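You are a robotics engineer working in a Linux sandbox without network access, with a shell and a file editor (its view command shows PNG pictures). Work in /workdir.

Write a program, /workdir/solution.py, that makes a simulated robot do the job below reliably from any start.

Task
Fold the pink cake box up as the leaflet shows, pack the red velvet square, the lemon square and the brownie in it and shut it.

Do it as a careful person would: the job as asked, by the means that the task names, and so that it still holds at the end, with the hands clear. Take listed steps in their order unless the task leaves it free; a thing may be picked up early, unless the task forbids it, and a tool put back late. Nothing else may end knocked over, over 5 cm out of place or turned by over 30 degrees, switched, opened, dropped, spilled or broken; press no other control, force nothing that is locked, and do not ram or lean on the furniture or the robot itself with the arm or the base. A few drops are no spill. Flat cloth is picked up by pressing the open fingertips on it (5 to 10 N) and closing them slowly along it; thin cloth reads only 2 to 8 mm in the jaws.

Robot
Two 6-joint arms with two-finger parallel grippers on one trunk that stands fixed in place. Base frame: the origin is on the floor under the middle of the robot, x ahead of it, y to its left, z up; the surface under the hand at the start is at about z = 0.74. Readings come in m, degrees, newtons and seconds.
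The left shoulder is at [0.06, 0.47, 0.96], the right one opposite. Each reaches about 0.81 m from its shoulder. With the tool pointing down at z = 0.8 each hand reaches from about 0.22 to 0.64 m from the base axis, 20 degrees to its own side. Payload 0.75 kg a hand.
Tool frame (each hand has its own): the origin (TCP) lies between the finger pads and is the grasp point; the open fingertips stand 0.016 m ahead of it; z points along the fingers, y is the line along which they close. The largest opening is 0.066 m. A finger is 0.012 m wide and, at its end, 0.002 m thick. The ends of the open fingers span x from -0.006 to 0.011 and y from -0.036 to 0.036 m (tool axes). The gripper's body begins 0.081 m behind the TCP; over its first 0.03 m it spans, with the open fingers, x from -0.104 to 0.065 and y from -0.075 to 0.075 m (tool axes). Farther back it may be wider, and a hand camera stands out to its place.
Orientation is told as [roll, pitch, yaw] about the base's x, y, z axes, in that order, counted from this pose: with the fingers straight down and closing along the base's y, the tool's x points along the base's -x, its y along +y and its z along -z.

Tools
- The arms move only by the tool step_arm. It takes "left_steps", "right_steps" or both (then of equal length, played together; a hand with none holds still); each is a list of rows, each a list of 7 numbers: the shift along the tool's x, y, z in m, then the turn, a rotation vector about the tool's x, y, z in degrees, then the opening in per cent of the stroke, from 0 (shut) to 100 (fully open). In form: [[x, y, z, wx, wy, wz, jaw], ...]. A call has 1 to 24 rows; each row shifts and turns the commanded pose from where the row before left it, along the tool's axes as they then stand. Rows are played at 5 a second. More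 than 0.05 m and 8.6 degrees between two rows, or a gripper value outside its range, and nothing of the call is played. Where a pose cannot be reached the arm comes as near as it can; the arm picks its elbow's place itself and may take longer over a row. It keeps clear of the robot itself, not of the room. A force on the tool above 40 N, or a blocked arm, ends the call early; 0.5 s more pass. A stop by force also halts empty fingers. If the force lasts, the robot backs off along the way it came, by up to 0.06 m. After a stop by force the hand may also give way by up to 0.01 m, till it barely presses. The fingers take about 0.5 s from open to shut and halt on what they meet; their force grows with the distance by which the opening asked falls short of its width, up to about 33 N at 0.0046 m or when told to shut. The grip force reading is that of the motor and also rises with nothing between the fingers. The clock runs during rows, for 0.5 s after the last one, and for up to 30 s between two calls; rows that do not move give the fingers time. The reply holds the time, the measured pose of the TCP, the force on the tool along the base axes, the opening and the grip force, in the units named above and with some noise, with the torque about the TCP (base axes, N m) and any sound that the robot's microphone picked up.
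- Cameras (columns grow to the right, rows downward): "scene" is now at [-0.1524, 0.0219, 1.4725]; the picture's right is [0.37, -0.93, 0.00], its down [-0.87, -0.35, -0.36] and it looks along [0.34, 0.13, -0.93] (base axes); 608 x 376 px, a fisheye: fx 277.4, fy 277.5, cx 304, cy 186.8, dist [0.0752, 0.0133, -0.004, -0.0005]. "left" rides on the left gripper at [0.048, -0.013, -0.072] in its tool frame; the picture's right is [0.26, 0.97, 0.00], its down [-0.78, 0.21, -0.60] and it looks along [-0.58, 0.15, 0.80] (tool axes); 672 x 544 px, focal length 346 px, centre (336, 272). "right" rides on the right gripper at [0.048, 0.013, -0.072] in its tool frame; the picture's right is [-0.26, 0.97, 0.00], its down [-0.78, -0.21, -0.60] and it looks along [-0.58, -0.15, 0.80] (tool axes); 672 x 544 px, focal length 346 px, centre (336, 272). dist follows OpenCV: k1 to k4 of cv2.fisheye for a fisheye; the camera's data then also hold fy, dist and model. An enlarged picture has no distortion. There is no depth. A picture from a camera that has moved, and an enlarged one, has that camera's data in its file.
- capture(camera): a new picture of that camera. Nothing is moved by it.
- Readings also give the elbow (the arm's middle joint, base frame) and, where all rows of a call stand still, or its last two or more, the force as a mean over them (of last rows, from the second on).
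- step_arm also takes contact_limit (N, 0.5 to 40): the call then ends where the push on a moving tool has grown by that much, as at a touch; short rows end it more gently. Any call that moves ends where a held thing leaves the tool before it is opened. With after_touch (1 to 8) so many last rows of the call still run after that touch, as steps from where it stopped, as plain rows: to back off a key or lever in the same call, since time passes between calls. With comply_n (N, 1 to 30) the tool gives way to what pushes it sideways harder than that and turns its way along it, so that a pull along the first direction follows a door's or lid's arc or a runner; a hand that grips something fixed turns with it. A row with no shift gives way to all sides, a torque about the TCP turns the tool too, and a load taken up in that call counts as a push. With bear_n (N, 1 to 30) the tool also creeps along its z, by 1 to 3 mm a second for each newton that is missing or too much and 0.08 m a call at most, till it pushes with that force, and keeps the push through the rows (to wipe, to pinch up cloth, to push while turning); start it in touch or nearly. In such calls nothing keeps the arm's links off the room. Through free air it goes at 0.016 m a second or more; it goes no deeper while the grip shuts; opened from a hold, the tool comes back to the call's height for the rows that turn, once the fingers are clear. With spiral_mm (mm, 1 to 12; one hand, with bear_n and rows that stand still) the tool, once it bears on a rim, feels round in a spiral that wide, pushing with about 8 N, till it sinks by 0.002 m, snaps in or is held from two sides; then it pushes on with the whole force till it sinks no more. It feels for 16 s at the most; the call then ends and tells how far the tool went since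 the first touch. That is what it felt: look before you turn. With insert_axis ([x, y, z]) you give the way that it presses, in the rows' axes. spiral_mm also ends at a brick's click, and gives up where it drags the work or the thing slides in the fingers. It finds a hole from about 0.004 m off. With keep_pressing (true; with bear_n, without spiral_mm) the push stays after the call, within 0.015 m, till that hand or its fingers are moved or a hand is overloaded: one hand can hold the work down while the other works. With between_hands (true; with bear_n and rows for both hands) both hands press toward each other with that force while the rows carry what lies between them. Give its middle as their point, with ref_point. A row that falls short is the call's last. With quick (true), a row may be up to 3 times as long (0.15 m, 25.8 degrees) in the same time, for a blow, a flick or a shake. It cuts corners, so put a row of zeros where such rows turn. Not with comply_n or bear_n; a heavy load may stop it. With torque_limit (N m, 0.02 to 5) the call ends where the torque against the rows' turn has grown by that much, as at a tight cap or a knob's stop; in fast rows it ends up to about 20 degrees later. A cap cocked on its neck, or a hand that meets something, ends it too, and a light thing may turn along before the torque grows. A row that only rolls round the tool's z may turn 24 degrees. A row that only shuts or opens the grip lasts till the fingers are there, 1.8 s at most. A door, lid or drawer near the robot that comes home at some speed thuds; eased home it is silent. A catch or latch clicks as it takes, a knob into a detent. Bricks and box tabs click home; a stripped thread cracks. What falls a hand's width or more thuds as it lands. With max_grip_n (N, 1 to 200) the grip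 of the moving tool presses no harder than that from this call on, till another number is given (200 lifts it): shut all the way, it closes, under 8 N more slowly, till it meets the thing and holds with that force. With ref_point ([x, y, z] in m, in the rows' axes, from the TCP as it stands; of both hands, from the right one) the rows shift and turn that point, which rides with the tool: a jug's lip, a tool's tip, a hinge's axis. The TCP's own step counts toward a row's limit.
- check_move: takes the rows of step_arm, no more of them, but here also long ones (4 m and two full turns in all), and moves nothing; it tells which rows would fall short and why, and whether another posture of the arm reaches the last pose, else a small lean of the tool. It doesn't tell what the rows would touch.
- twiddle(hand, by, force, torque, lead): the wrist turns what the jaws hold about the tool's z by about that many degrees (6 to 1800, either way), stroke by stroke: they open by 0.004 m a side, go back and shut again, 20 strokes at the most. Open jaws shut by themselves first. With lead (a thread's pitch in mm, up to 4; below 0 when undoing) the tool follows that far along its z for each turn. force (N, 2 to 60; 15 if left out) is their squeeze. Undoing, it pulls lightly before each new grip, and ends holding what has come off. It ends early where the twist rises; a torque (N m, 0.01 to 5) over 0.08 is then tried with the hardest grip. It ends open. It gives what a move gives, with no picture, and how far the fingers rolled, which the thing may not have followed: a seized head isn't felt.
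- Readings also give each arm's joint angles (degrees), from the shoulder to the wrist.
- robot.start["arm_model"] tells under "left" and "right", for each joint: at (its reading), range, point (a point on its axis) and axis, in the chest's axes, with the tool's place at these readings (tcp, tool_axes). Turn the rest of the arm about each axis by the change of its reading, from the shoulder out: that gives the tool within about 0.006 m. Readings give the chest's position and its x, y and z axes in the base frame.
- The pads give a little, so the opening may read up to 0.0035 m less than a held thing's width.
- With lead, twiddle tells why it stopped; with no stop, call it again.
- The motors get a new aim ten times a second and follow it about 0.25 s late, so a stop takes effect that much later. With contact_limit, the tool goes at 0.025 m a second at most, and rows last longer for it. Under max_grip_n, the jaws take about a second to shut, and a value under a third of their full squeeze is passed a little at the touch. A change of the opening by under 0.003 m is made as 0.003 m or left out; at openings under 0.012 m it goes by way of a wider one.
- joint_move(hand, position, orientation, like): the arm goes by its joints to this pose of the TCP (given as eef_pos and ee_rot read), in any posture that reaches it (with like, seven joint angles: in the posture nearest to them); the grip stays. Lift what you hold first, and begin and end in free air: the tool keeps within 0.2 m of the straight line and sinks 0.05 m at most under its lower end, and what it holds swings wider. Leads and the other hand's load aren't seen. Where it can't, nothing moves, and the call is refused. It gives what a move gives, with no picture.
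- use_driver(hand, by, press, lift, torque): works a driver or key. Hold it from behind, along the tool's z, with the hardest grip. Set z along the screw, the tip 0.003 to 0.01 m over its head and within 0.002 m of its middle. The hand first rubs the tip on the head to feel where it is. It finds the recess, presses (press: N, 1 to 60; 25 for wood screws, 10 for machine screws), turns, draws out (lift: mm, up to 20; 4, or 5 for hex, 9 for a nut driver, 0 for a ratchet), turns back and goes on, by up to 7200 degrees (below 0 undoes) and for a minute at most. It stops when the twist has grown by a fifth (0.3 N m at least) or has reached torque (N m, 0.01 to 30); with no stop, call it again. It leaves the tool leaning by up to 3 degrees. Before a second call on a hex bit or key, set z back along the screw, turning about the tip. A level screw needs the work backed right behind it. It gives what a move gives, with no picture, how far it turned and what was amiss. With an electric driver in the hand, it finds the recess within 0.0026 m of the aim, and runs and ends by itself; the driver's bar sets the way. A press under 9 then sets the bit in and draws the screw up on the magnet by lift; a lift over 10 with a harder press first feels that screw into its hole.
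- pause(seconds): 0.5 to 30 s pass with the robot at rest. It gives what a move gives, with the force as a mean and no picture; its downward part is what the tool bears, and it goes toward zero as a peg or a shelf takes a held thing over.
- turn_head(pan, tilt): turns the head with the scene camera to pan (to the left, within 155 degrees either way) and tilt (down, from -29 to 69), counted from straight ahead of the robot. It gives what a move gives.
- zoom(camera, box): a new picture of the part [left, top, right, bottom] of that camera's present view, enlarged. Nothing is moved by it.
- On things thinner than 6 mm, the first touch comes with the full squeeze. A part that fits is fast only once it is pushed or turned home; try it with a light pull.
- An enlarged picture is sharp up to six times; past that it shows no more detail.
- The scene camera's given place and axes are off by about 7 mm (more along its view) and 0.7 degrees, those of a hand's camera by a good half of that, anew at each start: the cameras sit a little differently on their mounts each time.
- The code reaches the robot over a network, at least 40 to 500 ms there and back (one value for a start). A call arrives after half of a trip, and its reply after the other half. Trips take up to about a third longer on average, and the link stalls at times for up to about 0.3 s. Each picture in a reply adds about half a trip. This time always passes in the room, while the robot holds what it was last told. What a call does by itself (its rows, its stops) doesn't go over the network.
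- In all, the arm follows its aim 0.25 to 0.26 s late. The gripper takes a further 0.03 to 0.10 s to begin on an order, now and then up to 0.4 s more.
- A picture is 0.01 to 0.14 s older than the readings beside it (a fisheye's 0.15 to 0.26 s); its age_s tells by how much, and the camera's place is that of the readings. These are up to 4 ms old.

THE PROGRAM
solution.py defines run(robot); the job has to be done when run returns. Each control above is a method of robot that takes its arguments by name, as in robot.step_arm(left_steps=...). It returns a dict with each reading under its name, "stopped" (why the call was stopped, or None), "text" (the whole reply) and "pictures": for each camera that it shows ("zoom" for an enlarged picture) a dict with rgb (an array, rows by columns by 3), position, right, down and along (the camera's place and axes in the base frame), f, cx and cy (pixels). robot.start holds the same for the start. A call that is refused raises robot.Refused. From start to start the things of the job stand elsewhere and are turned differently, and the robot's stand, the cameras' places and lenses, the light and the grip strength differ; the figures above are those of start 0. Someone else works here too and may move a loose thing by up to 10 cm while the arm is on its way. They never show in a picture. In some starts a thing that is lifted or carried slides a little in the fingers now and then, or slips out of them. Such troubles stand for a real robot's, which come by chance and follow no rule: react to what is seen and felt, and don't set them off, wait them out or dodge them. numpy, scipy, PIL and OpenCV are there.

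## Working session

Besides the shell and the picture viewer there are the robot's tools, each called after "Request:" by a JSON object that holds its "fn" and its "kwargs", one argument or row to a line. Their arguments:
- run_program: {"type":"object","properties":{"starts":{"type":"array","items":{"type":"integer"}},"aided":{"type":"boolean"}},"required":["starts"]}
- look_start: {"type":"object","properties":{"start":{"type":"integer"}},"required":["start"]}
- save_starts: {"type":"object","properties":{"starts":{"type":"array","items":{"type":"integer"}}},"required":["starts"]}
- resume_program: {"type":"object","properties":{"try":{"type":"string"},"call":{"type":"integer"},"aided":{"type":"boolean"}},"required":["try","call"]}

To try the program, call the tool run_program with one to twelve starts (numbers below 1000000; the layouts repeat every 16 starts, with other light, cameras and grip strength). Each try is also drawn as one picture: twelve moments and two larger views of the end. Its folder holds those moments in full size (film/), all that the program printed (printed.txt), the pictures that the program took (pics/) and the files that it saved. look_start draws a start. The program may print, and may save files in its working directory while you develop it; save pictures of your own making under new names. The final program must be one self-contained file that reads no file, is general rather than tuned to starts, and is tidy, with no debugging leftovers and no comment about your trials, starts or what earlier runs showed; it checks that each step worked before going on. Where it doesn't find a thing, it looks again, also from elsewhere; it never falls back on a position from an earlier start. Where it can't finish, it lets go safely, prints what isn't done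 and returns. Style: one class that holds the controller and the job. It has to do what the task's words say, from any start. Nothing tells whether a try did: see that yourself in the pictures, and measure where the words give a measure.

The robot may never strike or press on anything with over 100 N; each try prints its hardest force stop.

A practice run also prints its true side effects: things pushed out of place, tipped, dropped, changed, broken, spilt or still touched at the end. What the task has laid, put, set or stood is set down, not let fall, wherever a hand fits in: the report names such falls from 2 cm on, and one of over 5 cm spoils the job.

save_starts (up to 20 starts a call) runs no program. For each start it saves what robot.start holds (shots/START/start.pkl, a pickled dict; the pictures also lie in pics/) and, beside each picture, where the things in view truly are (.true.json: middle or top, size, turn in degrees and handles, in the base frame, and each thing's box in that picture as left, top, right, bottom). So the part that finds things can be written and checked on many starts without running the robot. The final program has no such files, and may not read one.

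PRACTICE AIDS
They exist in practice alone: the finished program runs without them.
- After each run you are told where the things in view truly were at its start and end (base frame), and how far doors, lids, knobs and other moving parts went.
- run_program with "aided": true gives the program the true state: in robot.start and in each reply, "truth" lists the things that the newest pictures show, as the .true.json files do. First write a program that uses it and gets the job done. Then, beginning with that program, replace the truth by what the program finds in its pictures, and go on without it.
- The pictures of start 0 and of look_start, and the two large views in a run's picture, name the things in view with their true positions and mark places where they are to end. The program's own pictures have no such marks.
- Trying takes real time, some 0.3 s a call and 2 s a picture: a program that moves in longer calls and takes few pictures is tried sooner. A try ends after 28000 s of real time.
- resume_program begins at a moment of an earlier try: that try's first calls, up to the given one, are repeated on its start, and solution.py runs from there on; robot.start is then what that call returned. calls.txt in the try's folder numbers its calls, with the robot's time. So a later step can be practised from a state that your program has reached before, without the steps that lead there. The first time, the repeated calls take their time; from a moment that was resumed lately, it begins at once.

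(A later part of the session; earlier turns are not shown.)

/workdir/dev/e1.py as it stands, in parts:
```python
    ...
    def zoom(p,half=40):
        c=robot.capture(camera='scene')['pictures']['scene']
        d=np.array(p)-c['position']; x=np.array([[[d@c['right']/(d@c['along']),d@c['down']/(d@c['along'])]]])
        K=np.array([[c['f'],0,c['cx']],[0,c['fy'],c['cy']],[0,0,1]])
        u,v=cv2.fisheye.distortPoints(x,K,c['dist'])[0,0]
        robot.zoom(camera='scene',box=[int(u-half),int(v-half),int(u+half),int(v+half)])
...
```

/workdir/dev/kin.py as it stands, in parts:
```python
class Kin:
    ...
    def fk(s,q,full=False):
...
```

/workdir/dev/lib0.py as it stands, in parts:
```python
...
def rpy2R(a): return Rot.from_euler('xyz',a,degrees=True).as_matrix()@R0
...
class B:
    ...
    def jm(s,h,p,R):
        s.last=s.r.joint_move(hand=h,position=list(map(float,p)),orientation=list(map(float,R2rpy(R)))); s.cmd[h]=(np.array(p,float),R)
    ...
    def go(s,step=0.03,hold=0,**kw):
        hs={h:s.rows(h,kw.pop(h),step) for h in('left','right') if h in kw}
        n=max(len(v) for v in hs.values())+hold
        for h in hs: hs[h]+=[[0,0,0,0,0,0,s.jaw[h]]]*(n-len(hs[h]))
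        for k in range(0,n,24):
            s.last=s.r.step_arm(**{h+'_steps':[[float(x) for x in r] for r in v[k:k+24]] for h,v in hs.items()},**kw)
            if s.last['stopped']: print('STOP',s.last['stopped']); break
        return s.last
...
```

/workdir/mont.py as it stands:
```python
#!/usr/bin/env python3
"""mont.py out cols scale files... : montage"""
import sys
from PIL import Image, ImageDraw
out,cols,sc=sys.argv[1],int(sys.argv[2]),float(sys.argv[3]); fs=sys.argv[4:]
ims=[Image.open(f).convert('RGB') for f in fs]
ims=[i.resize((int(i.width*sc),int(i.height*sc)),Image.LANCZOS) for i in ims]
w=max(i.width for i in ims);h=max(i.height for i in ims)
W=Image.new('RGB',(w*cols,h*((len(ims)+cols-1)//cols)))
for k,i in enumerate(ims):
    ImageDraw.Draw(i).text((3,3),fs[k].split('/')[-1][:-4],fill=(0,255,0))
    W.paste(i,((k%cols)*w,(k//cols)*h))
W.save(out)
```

```bash
cd /workdir; cat > dev/pnp.py <<'E'
def outline():
    arc=lambda c,r,a0,a1,n:[(c[0]+r*np.cos(a),c[1]+r*np.sin(a)) for a in np.radians(np.linspace(a0,a1,n))]
    H=arc((-102,0),11,0,90,5)+[(-102,105),(-99.3,105),(-99.3,119),(-84.3,144),(-50.8,144),(-47.2,140.5),None,(-45.3,144),(-45.3,165.5),(-41.6,165.5),(-41.6,173),(-38.6,227.6),(-9.6,227.6),None,(9.6,227.6),(38.6,227.6),(41.6,173),(41.6,165.5),(45.3,165.5),(45.3,144),None,(47.2,140.5),(50.8,144),(84.3,144),(99.3,119),(99.3,108),None,(106,106),(110,115),(123,131),(141,145),(162.8,145),(178.8,97.2),(186.2,97.2),(186.2,92)]+arc((220,74.2),17.8,90,0,6)+[(237.8,0)]+[None,(-10.5,98.8),(10.5,98.8),(10.5,103.2),(-10.5,103.2),(-10.5,98.8)][::1]
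    P=[];N=[];ID=[]
    for k,(a,b) in enumerate(zip(H,H[1:])):
        if a is None or b is None: continue
        a=np.array(a);b=np.array(b);L=np.linalg.norm(b-a)
        if L<4: continue
        t=(b-a)/L; n=np.array([-t[1],t[0]]); m=max(1,int(L/4))
        for j in range(m):
            p=a+(b-a)*(j+.5)/m
            for sg in(1,-1): P.append([p[0],sg*p[1],0]);N.append([n[0],sg*n[1],0]);ID.append(k)
    return np.array(P)/1000,np.array(N),np.array(ID),H
def camR(c): 
    u,_,vt=np.linalg.svd(np.column_stack([c['right'],c['down'],c['along']])); return u@vt
def proj(c,R,p,X):
    Y=(X-p)@R; z=np.maximum(Y[:,2],1e-3); return np.column_stack([c['cx']+c['f']*Y[:,0]/z,c['cy']+c['f']*Y[:,1]/z]),Y[:,2]
def samp(im,uv): return cv2.remap(im,uv[...,0].astype('f4')-.5,uv[...,1].astype('f4')-.5,cv2.INTER_LINEAR,borderMode=cv2.BORDER_REPLICATE)
def fitcam(c,X,N,R=None,p=None):
    rgb=cv2.GaussianBlur(c['rgb'].astype('f4'),(0,0),0.8); S=rgb[...,0]-rgb[...,1]
    dark=cv2.dilate(cv2.morphologyEx((rgb.max(2)<75).astype('u1'),cv2.MORPH_OPEN,np.ones((9,9),'u1')),np.ones((9,9),'u1')).astype('f4')
    R=camR(c) if R is None else R; p=np.array(c['position']) if p is None else p; h,w=S.shape
    for W in(60,50,40,30,20,14,8,5,4,4):
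        uv,z=proj(c,R,p,X); n=proj(c,R,p,X+N*1e-3)[0]-uv; t=proj(c,R,p,X+np.cross(N,[0,0,1])*1e-3)[0]-uv
        nn=np.column_stack([-t[:,1],t[:,0]]); nn*=np.sign((nn*n).sum(1))[:,None]/np.linalg.norm(nn,axis=1)[:,None]
        ok=(z>0.03)&(uv[:,0]>3)&(uv[:,0]<w-3)&(uv[:,1]>3)&(uv[:,1]<h-3)
        k=np.arange(-W-1,W+1.1,.5); Q=uv[:,None]+nn[:,None]*k[None,:,None]
        s=samp(S,Q); g=s[:,:-4]-s[:,4:]; g[samp(dark,Q)[:,2:-2]>0]=0; kk=k[2:-2]
        j=(g*np.exp(-.5*(kk/W)**2)).argmax(1); I=np.arange(len(X)); gm=g[I,j]; ok&=(gm>15)&(j>0)&(j<len(kk)-1)
        j=np.clip(j,1,len(kk)-2); a,b_,d=g[I,j-1],g[I,j],g[I,j+1]; r=kk[j]+.5*np.clip(.5*(a-d)/np.minimum(a-2*b_+d,-1e-3),-1,1)
        if ok.sum()<20: return None
        J=np.zeros((len(X),6))
        for i in range(6):
            e=np.zeros(6);e[i]=1e-5; J[:,i]=((proj(c,Rot.from_rotvec(e[3:]).as_matrix()@R,p+e[:3],X)[0]-uv)*nn).sum(1)/1e-5
        x=np.zeros(6); sc=max(W/4,.7)
        for it in range(6):
            wt=ok/(1+((r-J@x)/sc)**2); Hh=(J*wt[:,None]).T@J+np.diag([1/.01**2]*3+[1/.08**2]*3)*sc**2*(W>10); x=np.linalg.solve(Hh,(J*wt[:,None]).T@r)
        R=Rot.from_rotvec(x[3:]).as_matrix()@R; p=p+x[:3]
    res=r-J@x; good=ok&(np.abs(res)<1.5)
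    return dict(R=R,p=p,n=good.sum(),nok=ok.sum(),rms=res[good].std(),res=res,good=good,mm=res/np.abs((n*nn).sum(1)),sd=np.sqrt(np.diag(np.linalg.inv(Hh))))
def boxT(t):
    a=np.radians(t['yaw']+90); return np.array([t['centre'][0],t['centre'][1],0.7428]),Rot.from_euler('z',a).as_matrix()
E
cat > /tmp/a3.py <<'E'
exec(open('dev/lib0.py').read());exec(open('dev/kin.py').read());exec(open('dev/pnp.py').read())
P,N,ID,H=outline(); ims=[]; OUT=[]; MM={}
for s in (0,4,7):
    D=pickle.load(open(f'runs/006_start{s}/log.pkl','rb'))
    c0,Rb=boxT([t for t in D['start']['truth'] if t['name']=='pink cake box'][0]); X=P@Rb.T+c0; NN=N@Rb.T
    for l in D['log']:
        c=l['pic']
        if c is None: continue
        h=l['h']; f=fitcam(c,X,NN)
        if f is None: print('fail'); continue
        r=l['r']; pt=np.array(r[h+'_eef_pos']); Rt=rpy2R(r[h+'_ee_rot']); Rc=camR(c)
        dR=f['R']@Rc.T; tip=pt+Rt[:,2]*.016; dtip=dR@(tip-c['position'])+f['p']-tip
        if s==0: print(s,h,'n',f['n'],f['nok'],'rms %.2f'%f['rms'],'dtip',(dtip*1000).round(1),'rot',np.degrees(Rot.from_matrix(dR).as_rotvec()).round(1),'tool',np.degrees(Rt.T@Rot.from_matrix(dR).as_rotvec()).round(1),np.array(r[h+'_joint angles'])[[0,1,3,4,5,6]].round(0))
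        OUT.append(dict(s=s,h=h,f=f,r=r,c={k:v for k,v in c.items() if k!='rgb'}))
        if f['n']>100:
            for i in np.unique(ID): MM.setdefault(i,[]).extend(f['mm'][(ID==i)&(np.abs(f['res'])<3)&f['good']])
        im=c['rgb'][...,::-1].copy()
        for u,g in zip(proj(c,f['R'],f['p'],X)[0],f['good']): cv2.circle(im,tuple(np.clip(u,-999,999).astype(int)),2,(0,255,0) if g else (255,0,0),-1)
        ims.append(cv2.resize(im,None,fx=.4,fy=.4,interpolation=cv2.INTER_AREA))
pickle.dump(OUT,open('/tmp/pnp.pkl','wb'))
cv2.imwrite('/tmp/m.png',np.vstack([np.hstack(ims[i:i+5]) for i in (0,16,40)]))
print([(H[i],round(float(np.median(v)),2)) for i,v in MM.items() if len(v)>20 and abs(np.median(v))>.15])
E
python3 /tmp/a3.py
```

```text
0 left n 188 195 rms 0.44 dtip [ 3.  -0.3  4.6] rot [-0.7  1.6  2.5] tool [ 0.7 -0.6 -2.9] [ 30.  29. 118.  86.  39. -34.]
0 left n 138 141 rms 0.54 dtip [-0.4 -2.   1.3] rot [-0.7  1.2  2.8] tool [ 0.3  0.2 -3.1] [ 47.  25. 112.  22.  25.  40.]
0 left n 183 187 rms 0.48 dtip [-2.4  3.4 -0.7] rot [-0.6  1.4  2.6] tool [ 0.7  0.1 -2.9] [ 43.  31.  90.   7.  44. -27.]
0 left n 180 185 rms 0.48 dtip [-3.3  0.6  2.1] rot [0.2 1.1 2.7] tool [ 1.   0.4 -2.7] [51. 37. 80. 13. 70. -3.]
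0 left n 222 222 rms 0.38 dtip [-0.3  2.   1.2] rot [-0.5  1.7  2.4] tool [ 0.1 -0.3 -3. ] [ 42.  18. 121.  70.  26. -64.]
0 left n 120 121 rms 0.46 dtip [ 3.  -1.8  4.2] rot [-0.3  1.8  2.3] tool [ 0.8  0.8 -2.7] [46. 41. 77. 48. 57. 58.]
0 left n 193 196 rms 0.57 dtip [-3.2  2.3  2.1] rot [0.1 1.2 2.1] tool [ 1.2  0.2 -2.1] [ 45.  57.  41.  12.  93. -14.]
0 left n 159 168 rms 0.60 dtip [-1.5 -2.7  0.2] rot [-0.4  1.2  2.3] tool [ 0.1  1.  -2.4] [51. 52. 46.  7. 77. 76.]
0 left n 193 199 rms 0.43 dtip [ 2.1 -2.6  4.9] rot [-0.1  1.6  2.5] tool [ 0.8  0.1 -2.8] [ 41.  30. 106.  56.  44.  13.]
0 left n 117 118 rms 0.43 dtip [-3.6  2.3 -1.5] rot [-0.6  1.1  2.3] tool [ 0.9  0.5 -2.4] [50. 51. 56. -0. 68. 14.]
0 left n 127 130 rms 0.55 dtip [-0.4 -3.5  3.4] rot [-0.7  1.4  2.6] tool [ 0.8  0.9 -2.8] [40. 29. 94. 22. 53. 47.]
0 left n 202 206 rms 0.44 dtip [-0.5  2.3  2.7] rot [-0.3  1.8  2.1] tool [ 0.6 -0.5 -2.7] [ 31.  32.  91.  48.  55. -51.]
0 left n 87 88 rms 0.48 dtip [ 5.8 -2.1  5.5] rot [-1.   1.7  2.5] tool [ 1.   1.  -2.9] [ 35.  32. 106.  59.  43.  42.]
0 left n 171 171 rms 0.42 dtip [0.5 4.  0.1] rot [-0.2  1.8  2.4] tool [-0.1 -0.4 -3. ] [ 45.  31. 107.  72.  31. -81.]
0 left n 143 147 rms 0.45 dtip [ 0.2 -4.4  4.4] rot [-0.3  1.4  2.6] tool [ 0.7  0.8 -2.7] [ 39.  22. 102.  27.  58.  43.]
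0 left n 164 168 rms 0.41 dtip [ 3.  -0.   3.1] rot [-0.9  1.6  2.3] tool [ 0.6 -0.4 -2.9] [ 42.  33. 106.  92.  25. -20.]
0 right n 144 145 rms 0.51 dtip [-2.5  0.7  0.6] rot [ 0.8  0.8 -2.1] tool [-0.8 -0.2  2.2] [ 40.  27. 110.  34.  34.  11.]
0 right n 262 268 rms 0.49 dtip [-3.  -0.2  2. ] rot [ 0.5  1.  -1.9] tool [-1.2 -0.2  1.8] [35. 39. 76. 25. 75. -6.]
0 right n 149 150 rms 0.44 dtip [-0.2  3.8  1.7] rot [ 1.1  0.6 -2.1] tool [-0.8  0.5  2.2] [ 54.  24. 105.  26.  26.  95.]
0 right n 94 94 rms 0.33 dtip [0.9 4.3 2.9] rot [ 0.9  0.7 -2.3] tool [-0.8  0.8  2.2] [51. 31. 99. 36. 37. 88.]
0 right n 219 220 rms 0.42 dtip [-1.2 -2.3 -1.1] rot [ 0.7  1.1 -2.1] tool [-0.5 -0.4  2.4] [ 49.  30. 109.  46.  24. -24.]
0 right n 186 186 rms 0.38 dtip [-1.1 -4.  -1.3] rot [ 0.6  1.  -2.2] tool [-0.2  0.   2.4] [ 48.  26. 113.  10.  20. -23.]
0 right n 152 152 rms 0.39 dtip [ 0.4 -3.3  1.9] rot [ 0.6  1.5 -1.5] tool [-1.  -0.4  2. ] [ 38.  47.  83.  67.  52. -23.]
0 right n 122 124 rms 0.44 dtip [-2.4 -2.5  1.1] rot [ 0.5  1.  -2.1] tool [-1.1 -0.2  2.1] [ 42.  44.  76.  10.  62. -20.]
0 right n 113 113 rms 0.52 dtip [-1.7  5.2 -0.2] rot [ 1.5  0.1 -1.9] tool [-0.5  1.   2.1] [ 50.  32.  96. -11.  44. 122.]
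0 right n 188 201 rms 0.57 dtip [-2.5  2.1  1.7] rot [ 0.8  0.9 -2.2] tool [-1.   0.1  2.3] [ 43.  26. 104.  33.  41.  32.]
0 right n 144 149 rms 0.45 dtip [-0.1  0.3  3.7] rot [ 0.6  1.3 -2. ] tool [-1.2 -0.2  2.1] [37. 36. 96. 69. 48.  5.]
0 right n 186 199 rms 0.51 dtip [-3.3 -3.8 -2.2] rot [ 0.8  1.  -1.8] tool [-1.   0.1  2. ] [ 60.  37.  75. -10.  59.   5.]
0 right n 163 170 rms 0.51 dtip [-0.7 -0.1  1. ] rot [ 1.2  1.1 -1.8] tool [-1.1 -0.1  2.2] [44. 31. 96. 56. 31. 15.]
0 right n 291 292 rms 0.41 dtip [-0.5 -1.7 -0.1] rot [ 0.4  1.1 -2. ] tool [-0.4 -0.8  2.1] [ 32.  27. 119.  78.  42. -56.]
0 right n 173 173 rms 0.46 dtip [-0.9  1.4  4.5] rot [ 0.8  1.  -1.9] tool [-1.5  0.5  1.7] [37. 44. 70. 52. 66. 47.]
0 right n 123 123 rms 0.41 dtip [-0.9  4.2  1.9] rot [ 1.4  0.4 -2.1] tool [-0.8  0.8  2.3] [ 53.  25. 105.  12.  29. 106.]
[((np.float64(-91.0), np.float64(0.0)), 0.17), ((np.float64(-97.79048224398402), np.float64(10.162674857624154)), 0.33), ((-99.3, 119), -0.17), ((-50.8, 144), -0.25), ((-45.3, 144), 0.29), ((-41.6, 165.5), -0.22), ((-41.6, 173), -0.17), ((-38.6, 227.6), 0.28), ((9.6, 227.6), 0.24), ((38.6, 227.6), -0.37), ((41.6, 173), -0.57), ((45.3, 165.5), 0.17), ((47.2, 140.5), -0.22), ((84.3, 144), -0.21), ((106, 106), 0.25), ((110, 115), 0.69), ((123, 131), 0.67), ((141, 145), 0.17), ((162.8, 145), 0.32), ((np.float64(220.0), np.float64(92.0)), -0.86), ((np.float64(225.50050249987407), np.float64(91.12880599005373)), -1.37), ((np.float64(230.462577490806), np.float64(88.60050249987407)), -1.54), ((np.float64(234.40050249987405), np.float64(84.66257749080603)), -1.54), ((np.float64(236.92880599005372), np.float64(79.70050249987406)), -0.86), ((-10.5, 103.2), -0.29)]
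```

View /tmp/m.png

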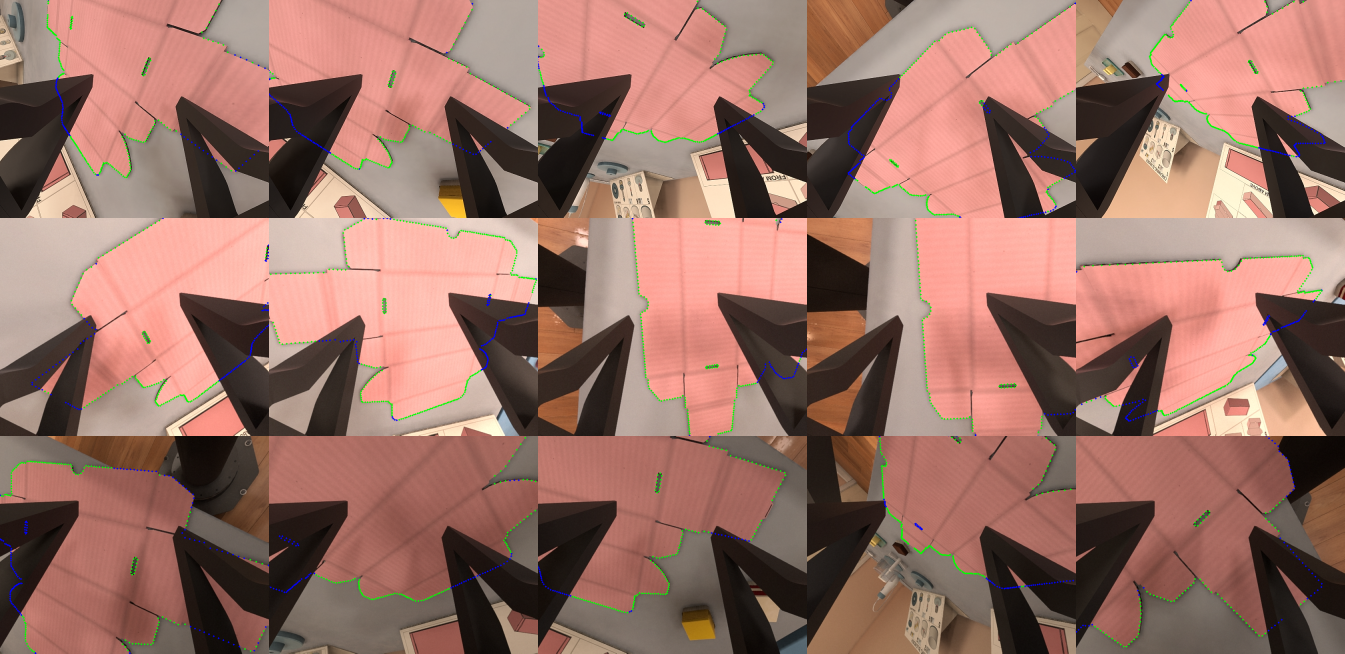

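```bash
cd /workdir; cat > /tmp/a4.py <<'E'
exec(open('dev/lib0.py').read());exec(open('dev/kin.py').read());exec(open('dev/pnp.py').read())
OUT=pickle.load(open('/tmp/pnp.pkl','rb'))
sk=lambda d:np.array([[0,-d[2],d[1]],[d[2],0,-d[0]],[-d[1],d[0],0]])
for mode in (0,1,2):
  print('mode',mode)
  for s in (0,4,7):
    D=pickle.load(open(f'runs/006_start{s}/log.pkl','rb'))
    for h in('left','right'):
        K=Kin(D['start'],h); A=[];y=[];Q=[]
        for o in OUT:
            if o['s']!=s or o['h']!=h or o['f']['n']<90: continue
            r=o['r'];f=o['f'];c=o['c']; qm=np.radians(np.array(r[h+'_joint angles'])[Kin.IDX])
            p,R,J,P=K.fk(qm,True); dR=f['R']@camR(c).T; dp=dR@(p-c['position'])+f['p']-p
            g=np.array([np.cross(J[3:,i],(P[4] if i<3 else p-0.09*R[:,2]-0.012*R[:,0])-P[i])[2] for i in range(6)])
            T=np.zeros((6,6));T[:3,:3]=R;T[3:,3:]=R; T[:3,3:]=-sk(p-c['position'])@R
            cols=[J[:,:5],T]
            if mode>=1: cols.append(J[:,1:6]*g[1:6]*[2,4,10,10,50])
            if mode>=2: cols.append(J[:,3:6]*np.tanh(g[3:6]/[.01,.01,.002]))
            W=np.diag([1e3]*3+[57.3*3]*3)
            A.append(W@np.hstack(cols)); y.append(W@np.r_[dp,Rot.from_matrix(dR).as_rotvec()]);Q.append(g)
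        A=np.vstack(A);y=np.concatenate(y); pr=np.r_[[.02]*5,[.004]*3,[.01,.01,.03],[.02]*8][:A.shape[1]]
        x=np.linalg.solve(A.T@A+np.diag((.5/pr)**2),A.T@y); r=(y-A@x).reshape(-1,6)
        print(s,h[0],'q',np.degrees(x[:5]).round(1),'cam',(x[5:8]*1e3).round(1),np.degrees(x[8:11]).round(1),'g',np.degrees(x[11:]).round(1),'res',(r.std(0)/[1,1,1,3,3,3]).round(2))
E
python3 /tmp/a4.py
```

```text
mode 0
0 l q [-0.6  0.4 -0.3  1.1  0.2] cam [ 3.2 -4.2 -2.1] [ 0.   0.1 -1.6] g [] res [0.43 0.47 0.53 0.13 0.09 0.08]
0 r q [-0.3  0.   0.1  1.  -0.4] cam [ 4.   0.8 -0.8] [-0.4  0.3  1.2] g [] res [0.42 0.61 0.5  0.12 0.08 0.09]
4 l q [ 0.7  1.5 -1.6 -3.   1.8] cam [-4.3  6.7  2.6] [-0.3  0.6  2.9] g [] res [0.68 1.05 0.85 0.2  0.23 0.16]
4 r q [ 1.3 -1.   0.8 -1.5 -1.7] cam [-3.3 -2.7 -0.5] [0.3 0.2 1.5] g [] res [1.1  1.08 0.65 0.12 0.27 0.12]
7 l q [ 0.9 -0.1  0.4 -1.4 -0.6] cam [ 3.3 -2.  -5.9] [ 0.  -0.5 -0.3] g [] res [0.42 0.67 0.63 0.14 0.09 0.07]
7 r q [-0.6  0.6 -0.5  0.8  1.2] cam [-2.9 -3.9  3.8] [ 0.1  0.2 -3.9] g [] res [0.4  0.93 0.87 0.16 0.19 0.06]
mode 1
0 l q [-0.5  0.3 -0.6  1.   0.1] cam [ 3.1 -4.1 -2.5] [ 0.1  0.2 -1.7] g [-0.1 -0.4  0.3 -0.1 -0. ] res [0.34 0.43 0.5  0.11 0.07 0.08]
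0 r q [-0.3  0.5 -0.6  0.9 -0.5] cam [ 4.1  0.9 -1.3] [-0.4  0.3  1.3] g [ 0.5 -0.7  0.1  0.1  0.3] res [0.42 0.54 0.42 0.12 0.09 0.09]
4 l q [ 0.7  2.1 -1.5 -3.   1.9] cam [-4.1  6.6  2.2] [-0.4  0.5  3.1] g [ 0.5  0.2  0.7  0.3 -0.2] res [0.59 0.96 0.48 0.19 0.24 0.14]
4 r q [ 1.2 -1.6  1.6 -1.2 -1.6] cam [-3.4 -2.5  1. ] [0.3 0.1 1.5] g [-0.5  0.8 -1.  -0.4  0.1] res [0.92 1.06 0.53 0.15 0.26 0.16]
7 l q [ 1.  -0.5  0.3 -1.5 -0.7] cam [ 3.1 -1.9 -5.8] [ 0.1 -0.5 -0.5] g [-0.3 -0.2 -0.1 -0.4  0.2] res [0.36 0.6  0.49 0.12 0.08 0.06]
7 r q [-0.5  0.9 -0.8  0.7  1.1] cam [-2.9 -4.   3.3] [ 0.1  0.2 -4. ] g [ 0.4 -0.3  0.4  0.1 -0.4] res [0.42 0.92 0.82 0.18 0.19 0.06]
mode 2
0 l q [-0.5  0.3 -0.6  0.9  0.1] cam [ 3.1 -4.  -2.5] [ 0.1  0.2 -1.6] g [-0.1 -0.4 -0.  -0.2  0.2  0.2  0.  -0.1] res [0.34 0.39 0.5  0.12 0.06 0.07]
0 r q [-0.3  0.6 -0.6  0.9 -0.5] cam [ 4.1  0.9 -1.4] [-0.4  0.3  1.3] g [ 0.5 -0.7 -0.1 -0.1  0.3  0.1  0.   0. ] res [0.41 0.5  0.43 0.13 0.08 0.08]
4 l q [ 0.7  2.1 -1.5 -3.   1.9] cam [-4.1  6.7  2.3] [-0.4  0.5  3.2] g [ 0.5  0.2  0.6  0.1  0.2  0.   0.1 -0.2] res [0.58 0.97 0.49 0.19 0.24 0.13]
4 r q [ 1.2 -1.5  1.5 -1.2 -1.6] cam [-3.4 -2.4  0.9] [0.3 0.1 1.5] g [-0.4  0.6 -1.4 -0.  -0.7  0.1 -0.1  0.3] res [0.92 1.02 0.54 0.16 0.25 0.15]
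7 l q [ 1.  -0.5  0.3 -1.6 -0.7] cam [ 3.2 -1.9 -5.9] [ 0.1 -0.4 -0.5] g [-0.3 -0.2 -0.7 -0.3  0.4  0.3 -0.  -0.1] res [0.34 0.49 0.49 0.13 0.06 0.07]
7 r q [-0.5  0.7 -0.6  0.7  1.2] cam [-2.9 -4.1  3.8] [ 0.1  0.2 -4. ] g [ 0.2 -0.1  1.4 -0.4 -0.4 -0.5  0.1 -0.1] res [0.43 0.93 0.78 0.15 0.17 0.09]
```

```bash
cd /workdir; cat > dev/e3.py <<'E'
def run(robot):
    b=B(robot)
    box=[t for t in robot.start['truth'] if t['name']=='pink cake box'][0]
    c=np.array(box['centre']); log=[]
    for h,sg in(('left',1),('right',-1)):
        b.jm(h,[0.3,0.33*sg,1.0],rpy2R([0,0,0]))
    for h,sg in(('left',1),('right',-1)):
        R=rpy2R([-15*sg,15,0])
        for j in (100,50,0):
            r=b.go(hold=3,**{h:[(c+[0.0,0.03*sg,0.04],R,j)]})
            log.append((h,r,robot.capture(camera=h)['pictures'][h],robot.zoom(camera=h,box=[200,120,480,320])['pictures']['zoom']))
        b.go(**{h:[([0.3,0.33*sg,1.0],rpy2R([0,0,0]),100)]})
    pickle.dump([(h,{k:v for k,v in r.items() if k.startswith(h)},a,z) for h,r,a,z in log],open('log.pkl','wb'))
E
cat dev/lib0.py dev/kin.py dev/e3.py > solution.py
```

```text
(no output)
```

Request:
{"fn": "run_program", "kwargs": {
  "starts": [7],
  "aided": true
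}}

```text
start 7: the program ran to its end; ended at 27 s after 22 calls; force stops 0; side effects: none; picture: runs/007_start7/film.png
truly, at the start (base frame, m): pink cake box middle [0.347, -0.011, 0.741], turned -82.0 degrees; red velvet square middle [0.338, 0.334, 0.755], turned 145.0 degrees; pink cake box inside top [0.351, -0.011, 0.743], turned -82.0 degrees; lemon square middle [0.418, 0.264, 0.754], turned 124.0 degrees; brownie middle [0.433, -0.307, 0.752], turned -84.0 degrees; pink cake box front wall middle [0.275, -0.021, 0.741], turned to -0.0 degrees (shut 90.0, open 0.0); pink cake box right front ear middle [0.294, -0.144, 0.741], turned to -0.0 degrees (shut 90.0, open 0.0); pink cake box right outer wall middle [0.367, -0.147, 0.741], turned to -0.0 degrees (shut 90.0, open 0.0); pink cake box right wall top middle [0.371, -0.179, 0.741], turned to -0.0 degrees (shut 90.0, open 0.0); pink cake box back wall middle [0.42, -0.001, 0.741], turned to -0.0 degrees (shut 90.0, open 0.0); pink cake box right back ear middle [0.436, -0.124, 0.741], turned to 0.0 degrees (shut 90.0, open 0.0); pink cake box left front ear middle [0.259, 0.101, 0.741], turned to -0.0 degrees (shut 90.0, open 0.0); pink cake box right inner wall middle [0.376, -0.211, 0.741], turned to 0.0 degrees (shut 90.0, open 0.0); pink cake box left outer wall middle [0.328, 0.125, 0.741], turned to -0.0 degrees (shut 90.0, open 0.0); pink cake box left back ear middle [0.401, 0.121, 0.741], turned to 0.0 degrees (shut 90.0, open 0.0); pink cake box lid middle [0.491, 0.009, 0.741], turned to -0.0 degrees (shut 90.0, open 0.0)
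truly, at the end (base frame, m): pink cake box middle [0.346, -0.007, 0.742], turned -82.0 degrees; red velvet square middle [0.338, 0.334, 0.755], turned 145.0 degrees; pink cake box inside top [0.35, -0.007, 0.743], turned -82.0 degrees; lemon square middle [0.418, 0.264, 0.754], turned 124.0 degrees; brownie middle [0.433, -0.307, 0.752], turned -84.0 degrees; butter cube middle [0.315, -0.433, 0.757], turned -85.0 degrees; butter plate middle [0.315, -0.46, 0.744], turned -90.0 degrees; butter cube middle [0.315, -0.487, 0.757], turned -94.0 degrees; pink cake box left inner wall middle [0.319, 0.192, 0.742], turned to 0.0 degrees (shut 90.0, open 0.0); pink cake box right inner wall middle [0.374, -0.207, 0.742], turned to -0.0 degrees (shut 90.0, open 0.0); creaming paddle middle [0.445, -0.46, 0.786], turned 0.0 degrees; pink cake box right wall top middle [0.369, -0.176, 0.742], turned to -0.0 degrees (shut 90.0, open 0.0); pink cake box left wall top middle [0.323, 0.161, 0.742], turned to 0.0 degrees (shut 90.0, open 0.0); push pop lid middle [0.43, 0.473, 0.754], turned -90.0 degrees; pink cake box right front ear middle [0.292, -0.14, 0.742], turned to -0.0 degrees (shut 90.0, open 0.0); pink cake box right outer wall middle [0.365, -0.144, 0.742], turned to 0.0 degrees (shut 90.0, open 0.0)
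truly, parts that move: pink cake box front wall turns from 90 (shut) to 0 (open) degrees: -0 at the start, -0 to -0 on the way, 0 at the end; pink cake box right front ear turns from 90 (shut) to 0 (open) degrees: -0 at the start, -0 to -0 on the way, -0 at the end; pink cake box right outer wall turns from 90 (shut) to 0 (open) degrees: -0 at the start, -0 to -0 on the way, 0 at the end; pink cake box right wall top turns from 90 (shut) to 0 (open) degrees: -0 at the start, -0 to -0 on the way, -0 at the end; pink cake box back wall turns from 90 (shut) to 0 (open) degrees: -0 at the start, -0 to -0 on the way, 0 at the end; pink cake box right back ear turns from 90 (shut) to 0 (open) degrees: 0 at the start, 0 to 0 on the way, 0 at the end; pink cake box left front ear turns from 90 (shut) to 0 (open) degrees: -0 at the start, -0 to -0 on the way, 0 at the end; pink cake box right inner wall turns from 90 (shut) to 0 (open) degrees: 0 at the start, 0 to 0 on the way, -0 at the end
```

```bash
cd /workdir; d=$(ls -d runs/* | tail -1); python3 mont.py /tmp/m.png 2 1 $(ls $d/pics/*_left.png | sed -n '2p;4p') $(ls $d/pics/*zoom.png | sed -n '1p;3p')
```

```text
(no output)
```

View /tmp/m.png

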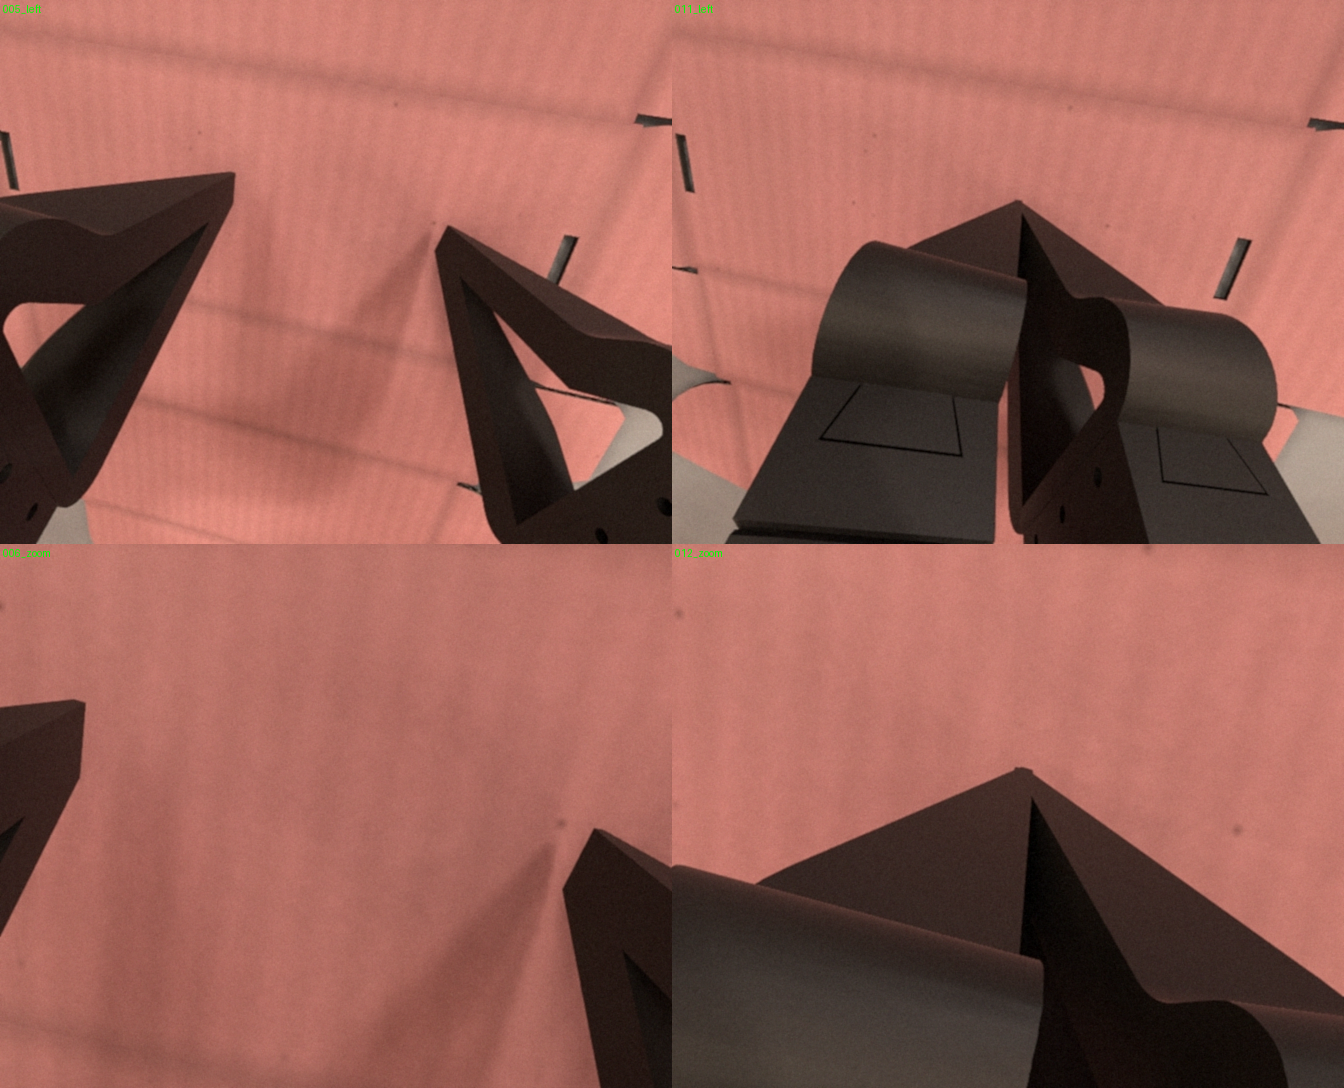

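```bash
cd /workdir; cat > /tmp/a5.py <<'E'
exec(open('dev/lib0.py').read());exec(open('dev/kin.py').read());exec(open('dev/pnp.py').read())
from scipy.optimize import least_squares
def fing(m,op):
    xa,xb,ka,kb,ky,t,dy=m; P=[];T=[]
    for s in(1,-1):
        y=s*(op/2+dy)
        for d in np.linspace(.002,.04,12):
            P.append([xb-kb*d,y,.016-d]);T.append(np.array([-kb,0,-1])*-s)
            P.append([xa+ka*d,y+s*(t+ky*d),.016-d]);T.append(np.array([ka,s*ky,-1])*s)
        for a in np.linspace(.2,.8,6): P.append([xb+a*(xa-xb),y,.016]);T.append(np.array([1.,0,0])*s)
    return np.array(P),np.array(T)
def meas(c,R,p,P,T,W):
    I=np.log(cv2.GaussianBlur(c['rgb'].astype('f4'),(0,0),0.8).max(2)+60)
    uv=proj(c,R,p,P)[0]; t=proj(c,R,p,P+T*1e-4)[0]-uv; nn=np.column_stack([-t[:,1],t[:,0]]); nn/=np.linalg.norm(nn,axis=1)[:,None]
    k=np.arange(-W-1,W+1.1,.25); s=samp(np.exp(I),uv[:,None]+nn[:,None]*k[None,:,None]); g=(s[:,8:]-s[:,:-8])*(s[:,:-8]<150); kk=k[4:-4]
    j=g.argmax(1); return uv+nn*kk[j][:,None],nn,g.max(1)>20
m=np.array([.0065,-.003,.3,.3,.4,.001,0]); C=[]
for s in range(16):
    d=pickle.load(open(f'shots/{s}/start.pkl','rb'))
    for h in('left','right'):
        c=d['pictures'][h]; Rt=rpy2R(d[h+'_ee_rot']); C.append(dict(c=c,R=Rt.T@camR(c),p=Rt.T@(c['position']-np.array(d[h+'_eef_pos'])),op=d[h+'_opening'],x=np.zeros(6),s=s,h=h))
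print(np.mean([k['p'] for k in C[::2]],0),np.mean([k['p'] for k in C[1::2]],0),C[0]['R'],C[1]['R'],sorted({k['c']['f'] for k in C}))
pose=lambda k,x:(Rot.from_rotvec(x[3:]).as_matrix()@k['R'],k['p']+x[:3])
for W in(45,30,20,10,5,3,3):
    M=[meas(k['c'],*pose(k,k['x']),*fing(m,k['op']),W) for k in C]
    def res(v):
        o=[]
        for i,k in enumerate(C):
            x=v[7+6*i:13+6*i]; u,nn,ok=M[i]; r=((proj(k['c'],*pose(k,x),fing(v[:7],k['op'])[0])[0]-u)*nn).sum(1)*ok/max(W/8,.5)
            o+=[np.sign(r)*np.sqrt(2*np.log1p(r*r/2)),x/np.array([.004]*3+[.006]*3)]
        return np.concatenate(o)
    v=least_squares(res,np.concatenate([m]+[k['x'] for k in C]),x_scale=1e-3,max_nfev=6).x; m=v[:7]
    for i,k in enumerate(C): k['x']=v[7+6*i:13+6*i]
    print(W,m)
X=np.array([k['x'] for k in C]); print((X.std(0)*[1e3,1e3,1e3,57,57,57]).round(2)); print((X[[0,1,8,9,14,15]]*[1e3,1e3,1e3,57,57,57]).round(1))
ims=[]
for k in C[:12]:
    im=k['c']['rgb'][...,::-1].copy()
    for u in proj(k['c'],*pose(k,k['x']),fing(m,k['op'])[0])[0]: cv2.circle(im,tuple(u.astype(int)),1,(0,255,0),-1)
    ims.append(im[130:380,120:560])
cv2.imwrite('/tmp/m.png',np.vstack([np.hstack(ims[i:i+3]) for i in (0,3)]))
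E
python3 /tmp/a5.py
```

```text
[ 0.0483 -0.0128 -0.0727] [ 0.0482  0.0128 -0.0729] [[ 0.2561 -0.7746 -0.5783]
 [ 0.9666  0.2059  0.1523]
 [ 0.0011 -0.598   0.8015]] [[-0.2556 -0.7757 -0.577 ]
 [ 0.9668 -0.2049 -0.1527]
 [ 0.0002 -0.5969  0.8023]] [346.3]
45 [ 0.0094 -0.0055  0.4137  0.8998  1.8685 -0.0624  0.0026]
30 [ 0.0107 -0.0052  0.3686  2.3579  7.0746 -0.3567  0.004 ]
20 [ 0.0345 -0.0065 -0.2394  4.2213 -0.5228 -0.1181  0.0037]
10 [ 0.0628 -0.016  -0.5804  4.5253 -1.9222 -0.0079  0.0036]
5 [ 0.1095 -0.0142 -0.6714  4.7707 -0.7206  0.124   0.0035]
3 [ 0.1066 -0.0151 -0.5791  5.1219  4.1385 -0.0093  0.004 ]
3 [-0.126  -0.022   4.9494  4.5924  4.1398  0.0218  0.0034]
[2.   5.6  3.37 0.09 0.08 0.13]
[[-0.3 12.6 -5.1 -0.2  0.   0. ]
 [ 0.   0.   0.   0.   0.  -0. ]
 [ 0.8 12.1 -4.  -0.2  0.  -0. ]
 [ 0.   0.  -0.  -0.   0.  -0. ]
 [ 2.9 10.5 -1.6 -0.2 -0.1 -0.1]
 [ 2.2 -0.   1.6  0.1  0.  -0.1]]
```

View /tmp/m.png

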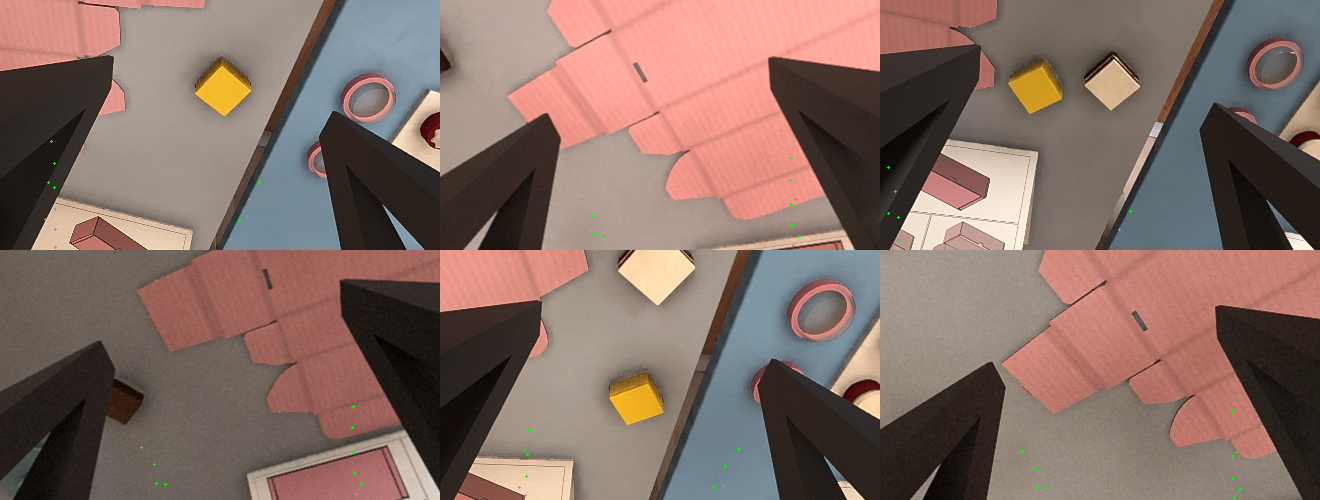

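```bash
cd /workdir; python3 - <<'E'
s=open('/tmp/a5.py').read()
s=s.replace("nn/=np.linalg.norm(nn,axis=1)[:,None]\n","nn/=np.linalg.norm(nn,axis=1)[:,None]\n    C_=np.column_stack([np.full(len(P),.002),np.sign(P[:,1])*.034,P[:,2]-.004]); nn*=np.sign(((uv-proj(c,R,p,C_)[0])*nn).sum(1))[:,None]\n")
s=s.replace("return np.concatenate(o)","return np.concatenate(o+[(v[:7]-[.0065,-.003,.3,.3,.4,.001,0])/[.002,.002,.1,.1,.1,.001,.001]])")
s=s.replace("max_nfev=6","max_nfev=12")
open('/tmp/a5.py','w').write(s)
E
python3 /tmp/a5.py | tail -15
```

```text
 [ 0.0002 -0.5969  0.8023]] [346.3]
45 [ 0.0076 -0.0026  0.222   0.1613  0.3652  0.0006  0.0003]
30 [ 0.0078 -0.0027  0.2316  0.1683  0.3466 -0.0004  0.0003]
20 [ 0.0082 -0.0026  0.2378  0.1686  0.3289 -0.0014  0.0002]
10 [ 0.0087 -0.0024  0.2492  0.1683  0.2896 -0.0026  0.    ]
5 [ 0.0087 -0.0024  0.2526  0.1664  0.2773 -0.0026 -0.0001]
3 [ 0.0084 -0.0027  0.2547  0.1656  0.2707 -0.0022  0.0002]
3 [ 0.0083 -0.0029  0.2542  0.1654  0.2737 -0.0023  0.0002]
[2.37 3.12 3.33 1.35 0.31 0.2 ]
[[ 2.2  1.1 -3.2  1.6  0.3 -0.1]
 [ 2.4 -2.3 -2.7 -1.7  0.7  0.1]
 [-2.6  4.8  4.8  0.7 -0.   0.1]
 [-1.6 -6.1 -4.1 -0.6 -0.3 -0.1]
 [ 4.3  1.5 -7.9  1.2 -0.2  0.1]
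 [-3.  -1.7  3.1 -1.4 -0.2  0.2]]
```

View /tmp/m.png

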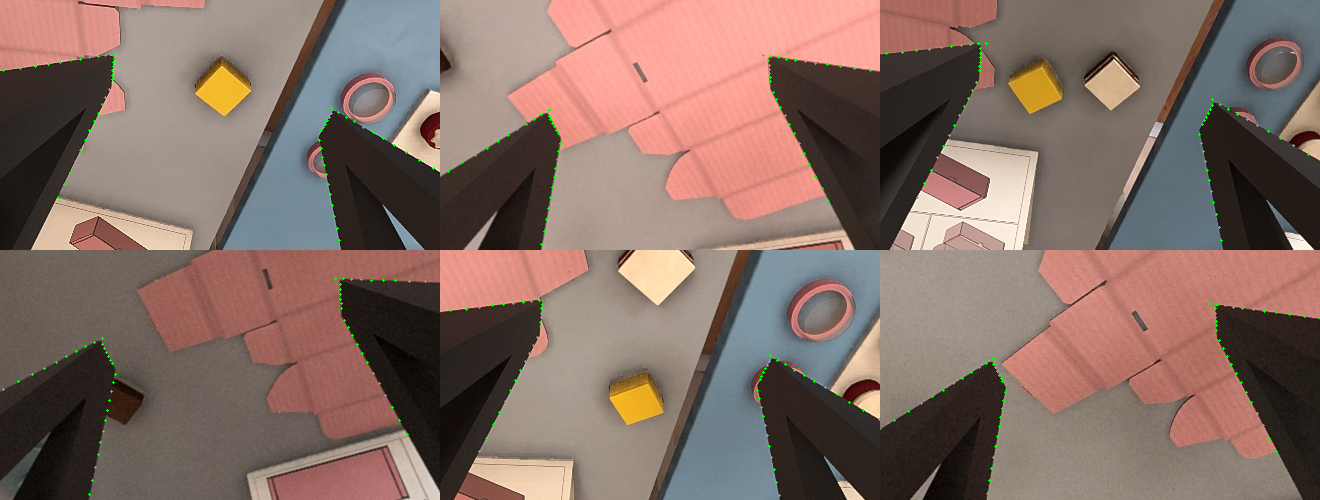

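```bash
cd /workdir; python3 - <<'E'
s=open('/tmp/a5.py').read()
s=s.replace("xa,xb,ka,kb,ky,t,dy=m;","xa,xb,ka,kb,ky,t,dy,ki=m;").replace("P.append([xb-kb*d,y,.016-d])","P.append([xb-kb*d,y+s*ki*d,.016-d])")
s=s.replace("v[7+6*i:13+6*i]","v[8+6*i:14+6*i]").replace("v[:7]","v[:8]").replace(".4,.001,0]",".4,.001,0,0.05]").replace(".1,.001,.001]",".1,.001,.001,.1]")
open('/tmp/a5.py','w').write(s)
E
python3 /tmp/a5.py | tail -9
```

```text
3 [ 0.0071 -0.0027  0.2031  0.3513  0.4366  0.0022  0.0003  0.0956]
3 [ 0.0071 -0.0027  0.2023  0.3514  0.4385  0.0022  0.0003  0.0955]
[2.85 1.98 3.3  0.22 0.22 0.22]
[[ 2.9 -1.8 -2.4  0.1  0.1 -0.3]
 [ 3.3  0.3 -1.8 -0.4  0.3  0.3]
 [-3.2  3.2  4.4 -0.2  0.4 -0. ]
 [-2.2 -4.  -5.   0.5  0.2  0.1]
 [ 4.6 -0.6 -7.6  0.1 -0.3  0.1]
 [-3.6  0.9  3.1 -0.   0.2  0.4]]
```

```bash
cd /workdir
python3 - <<'E'
import json,numpy as np,cv2
J=json.load(open('runs/002_start0/pics/004_scene.json')); im=cv2.imread('runs/002_start0/pics/004_scene.png')
K=np.array([[J['f'],0,J['cx']],[0,J['fy'],J['cy']],[0,0,1]])
col=im[:,300:308].mean((1,2)); print(col[255:300].round(0))
for v in range(270,292,3):
    x=cv2.fisheye.undistortPoints(np.array([[[304.,v]]]),K,np.array(J['dist']))[0,0]; d=np.array(J['along'])+x[0]*np.array(J['right'])+x[1]*np.array(J['down'])
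    print(v,[(np.array(J['position'])+d*(z-J['position'][2])/d[2])[0].round(3) for z in(.74,.833)])
E
```

```text
[170. 169. 168. 169. 166. 165. 167. 165. 164. 165. 164. 162. 157. 143.
 145. 150. 151. 150. 151. 150. 155. 155. 153. 154. 151. 147. 143. 140.
 137. 137. 136. 136. 100.  73.  71.  64.  54.  53.  53.  54.  54.  53.
  54.  53.  53.]
270 [np.float64(0.286), np.float64(0.237)]
273 [np.float64(0.276), np.float64(0.228)]
276 [np.float64(0.266), np.float64(0.219)]
279 [np.float64(0.256), np.float64(0.21)]
282 [np.float64(0.246), np.float64(0.201)]
285 [np.float64(0.236), np.float64(0.193)]
288 [np.float64(0.226), np.float64(0.184)]
291 [np.float64(0.217), np.float64(0.176)]
```

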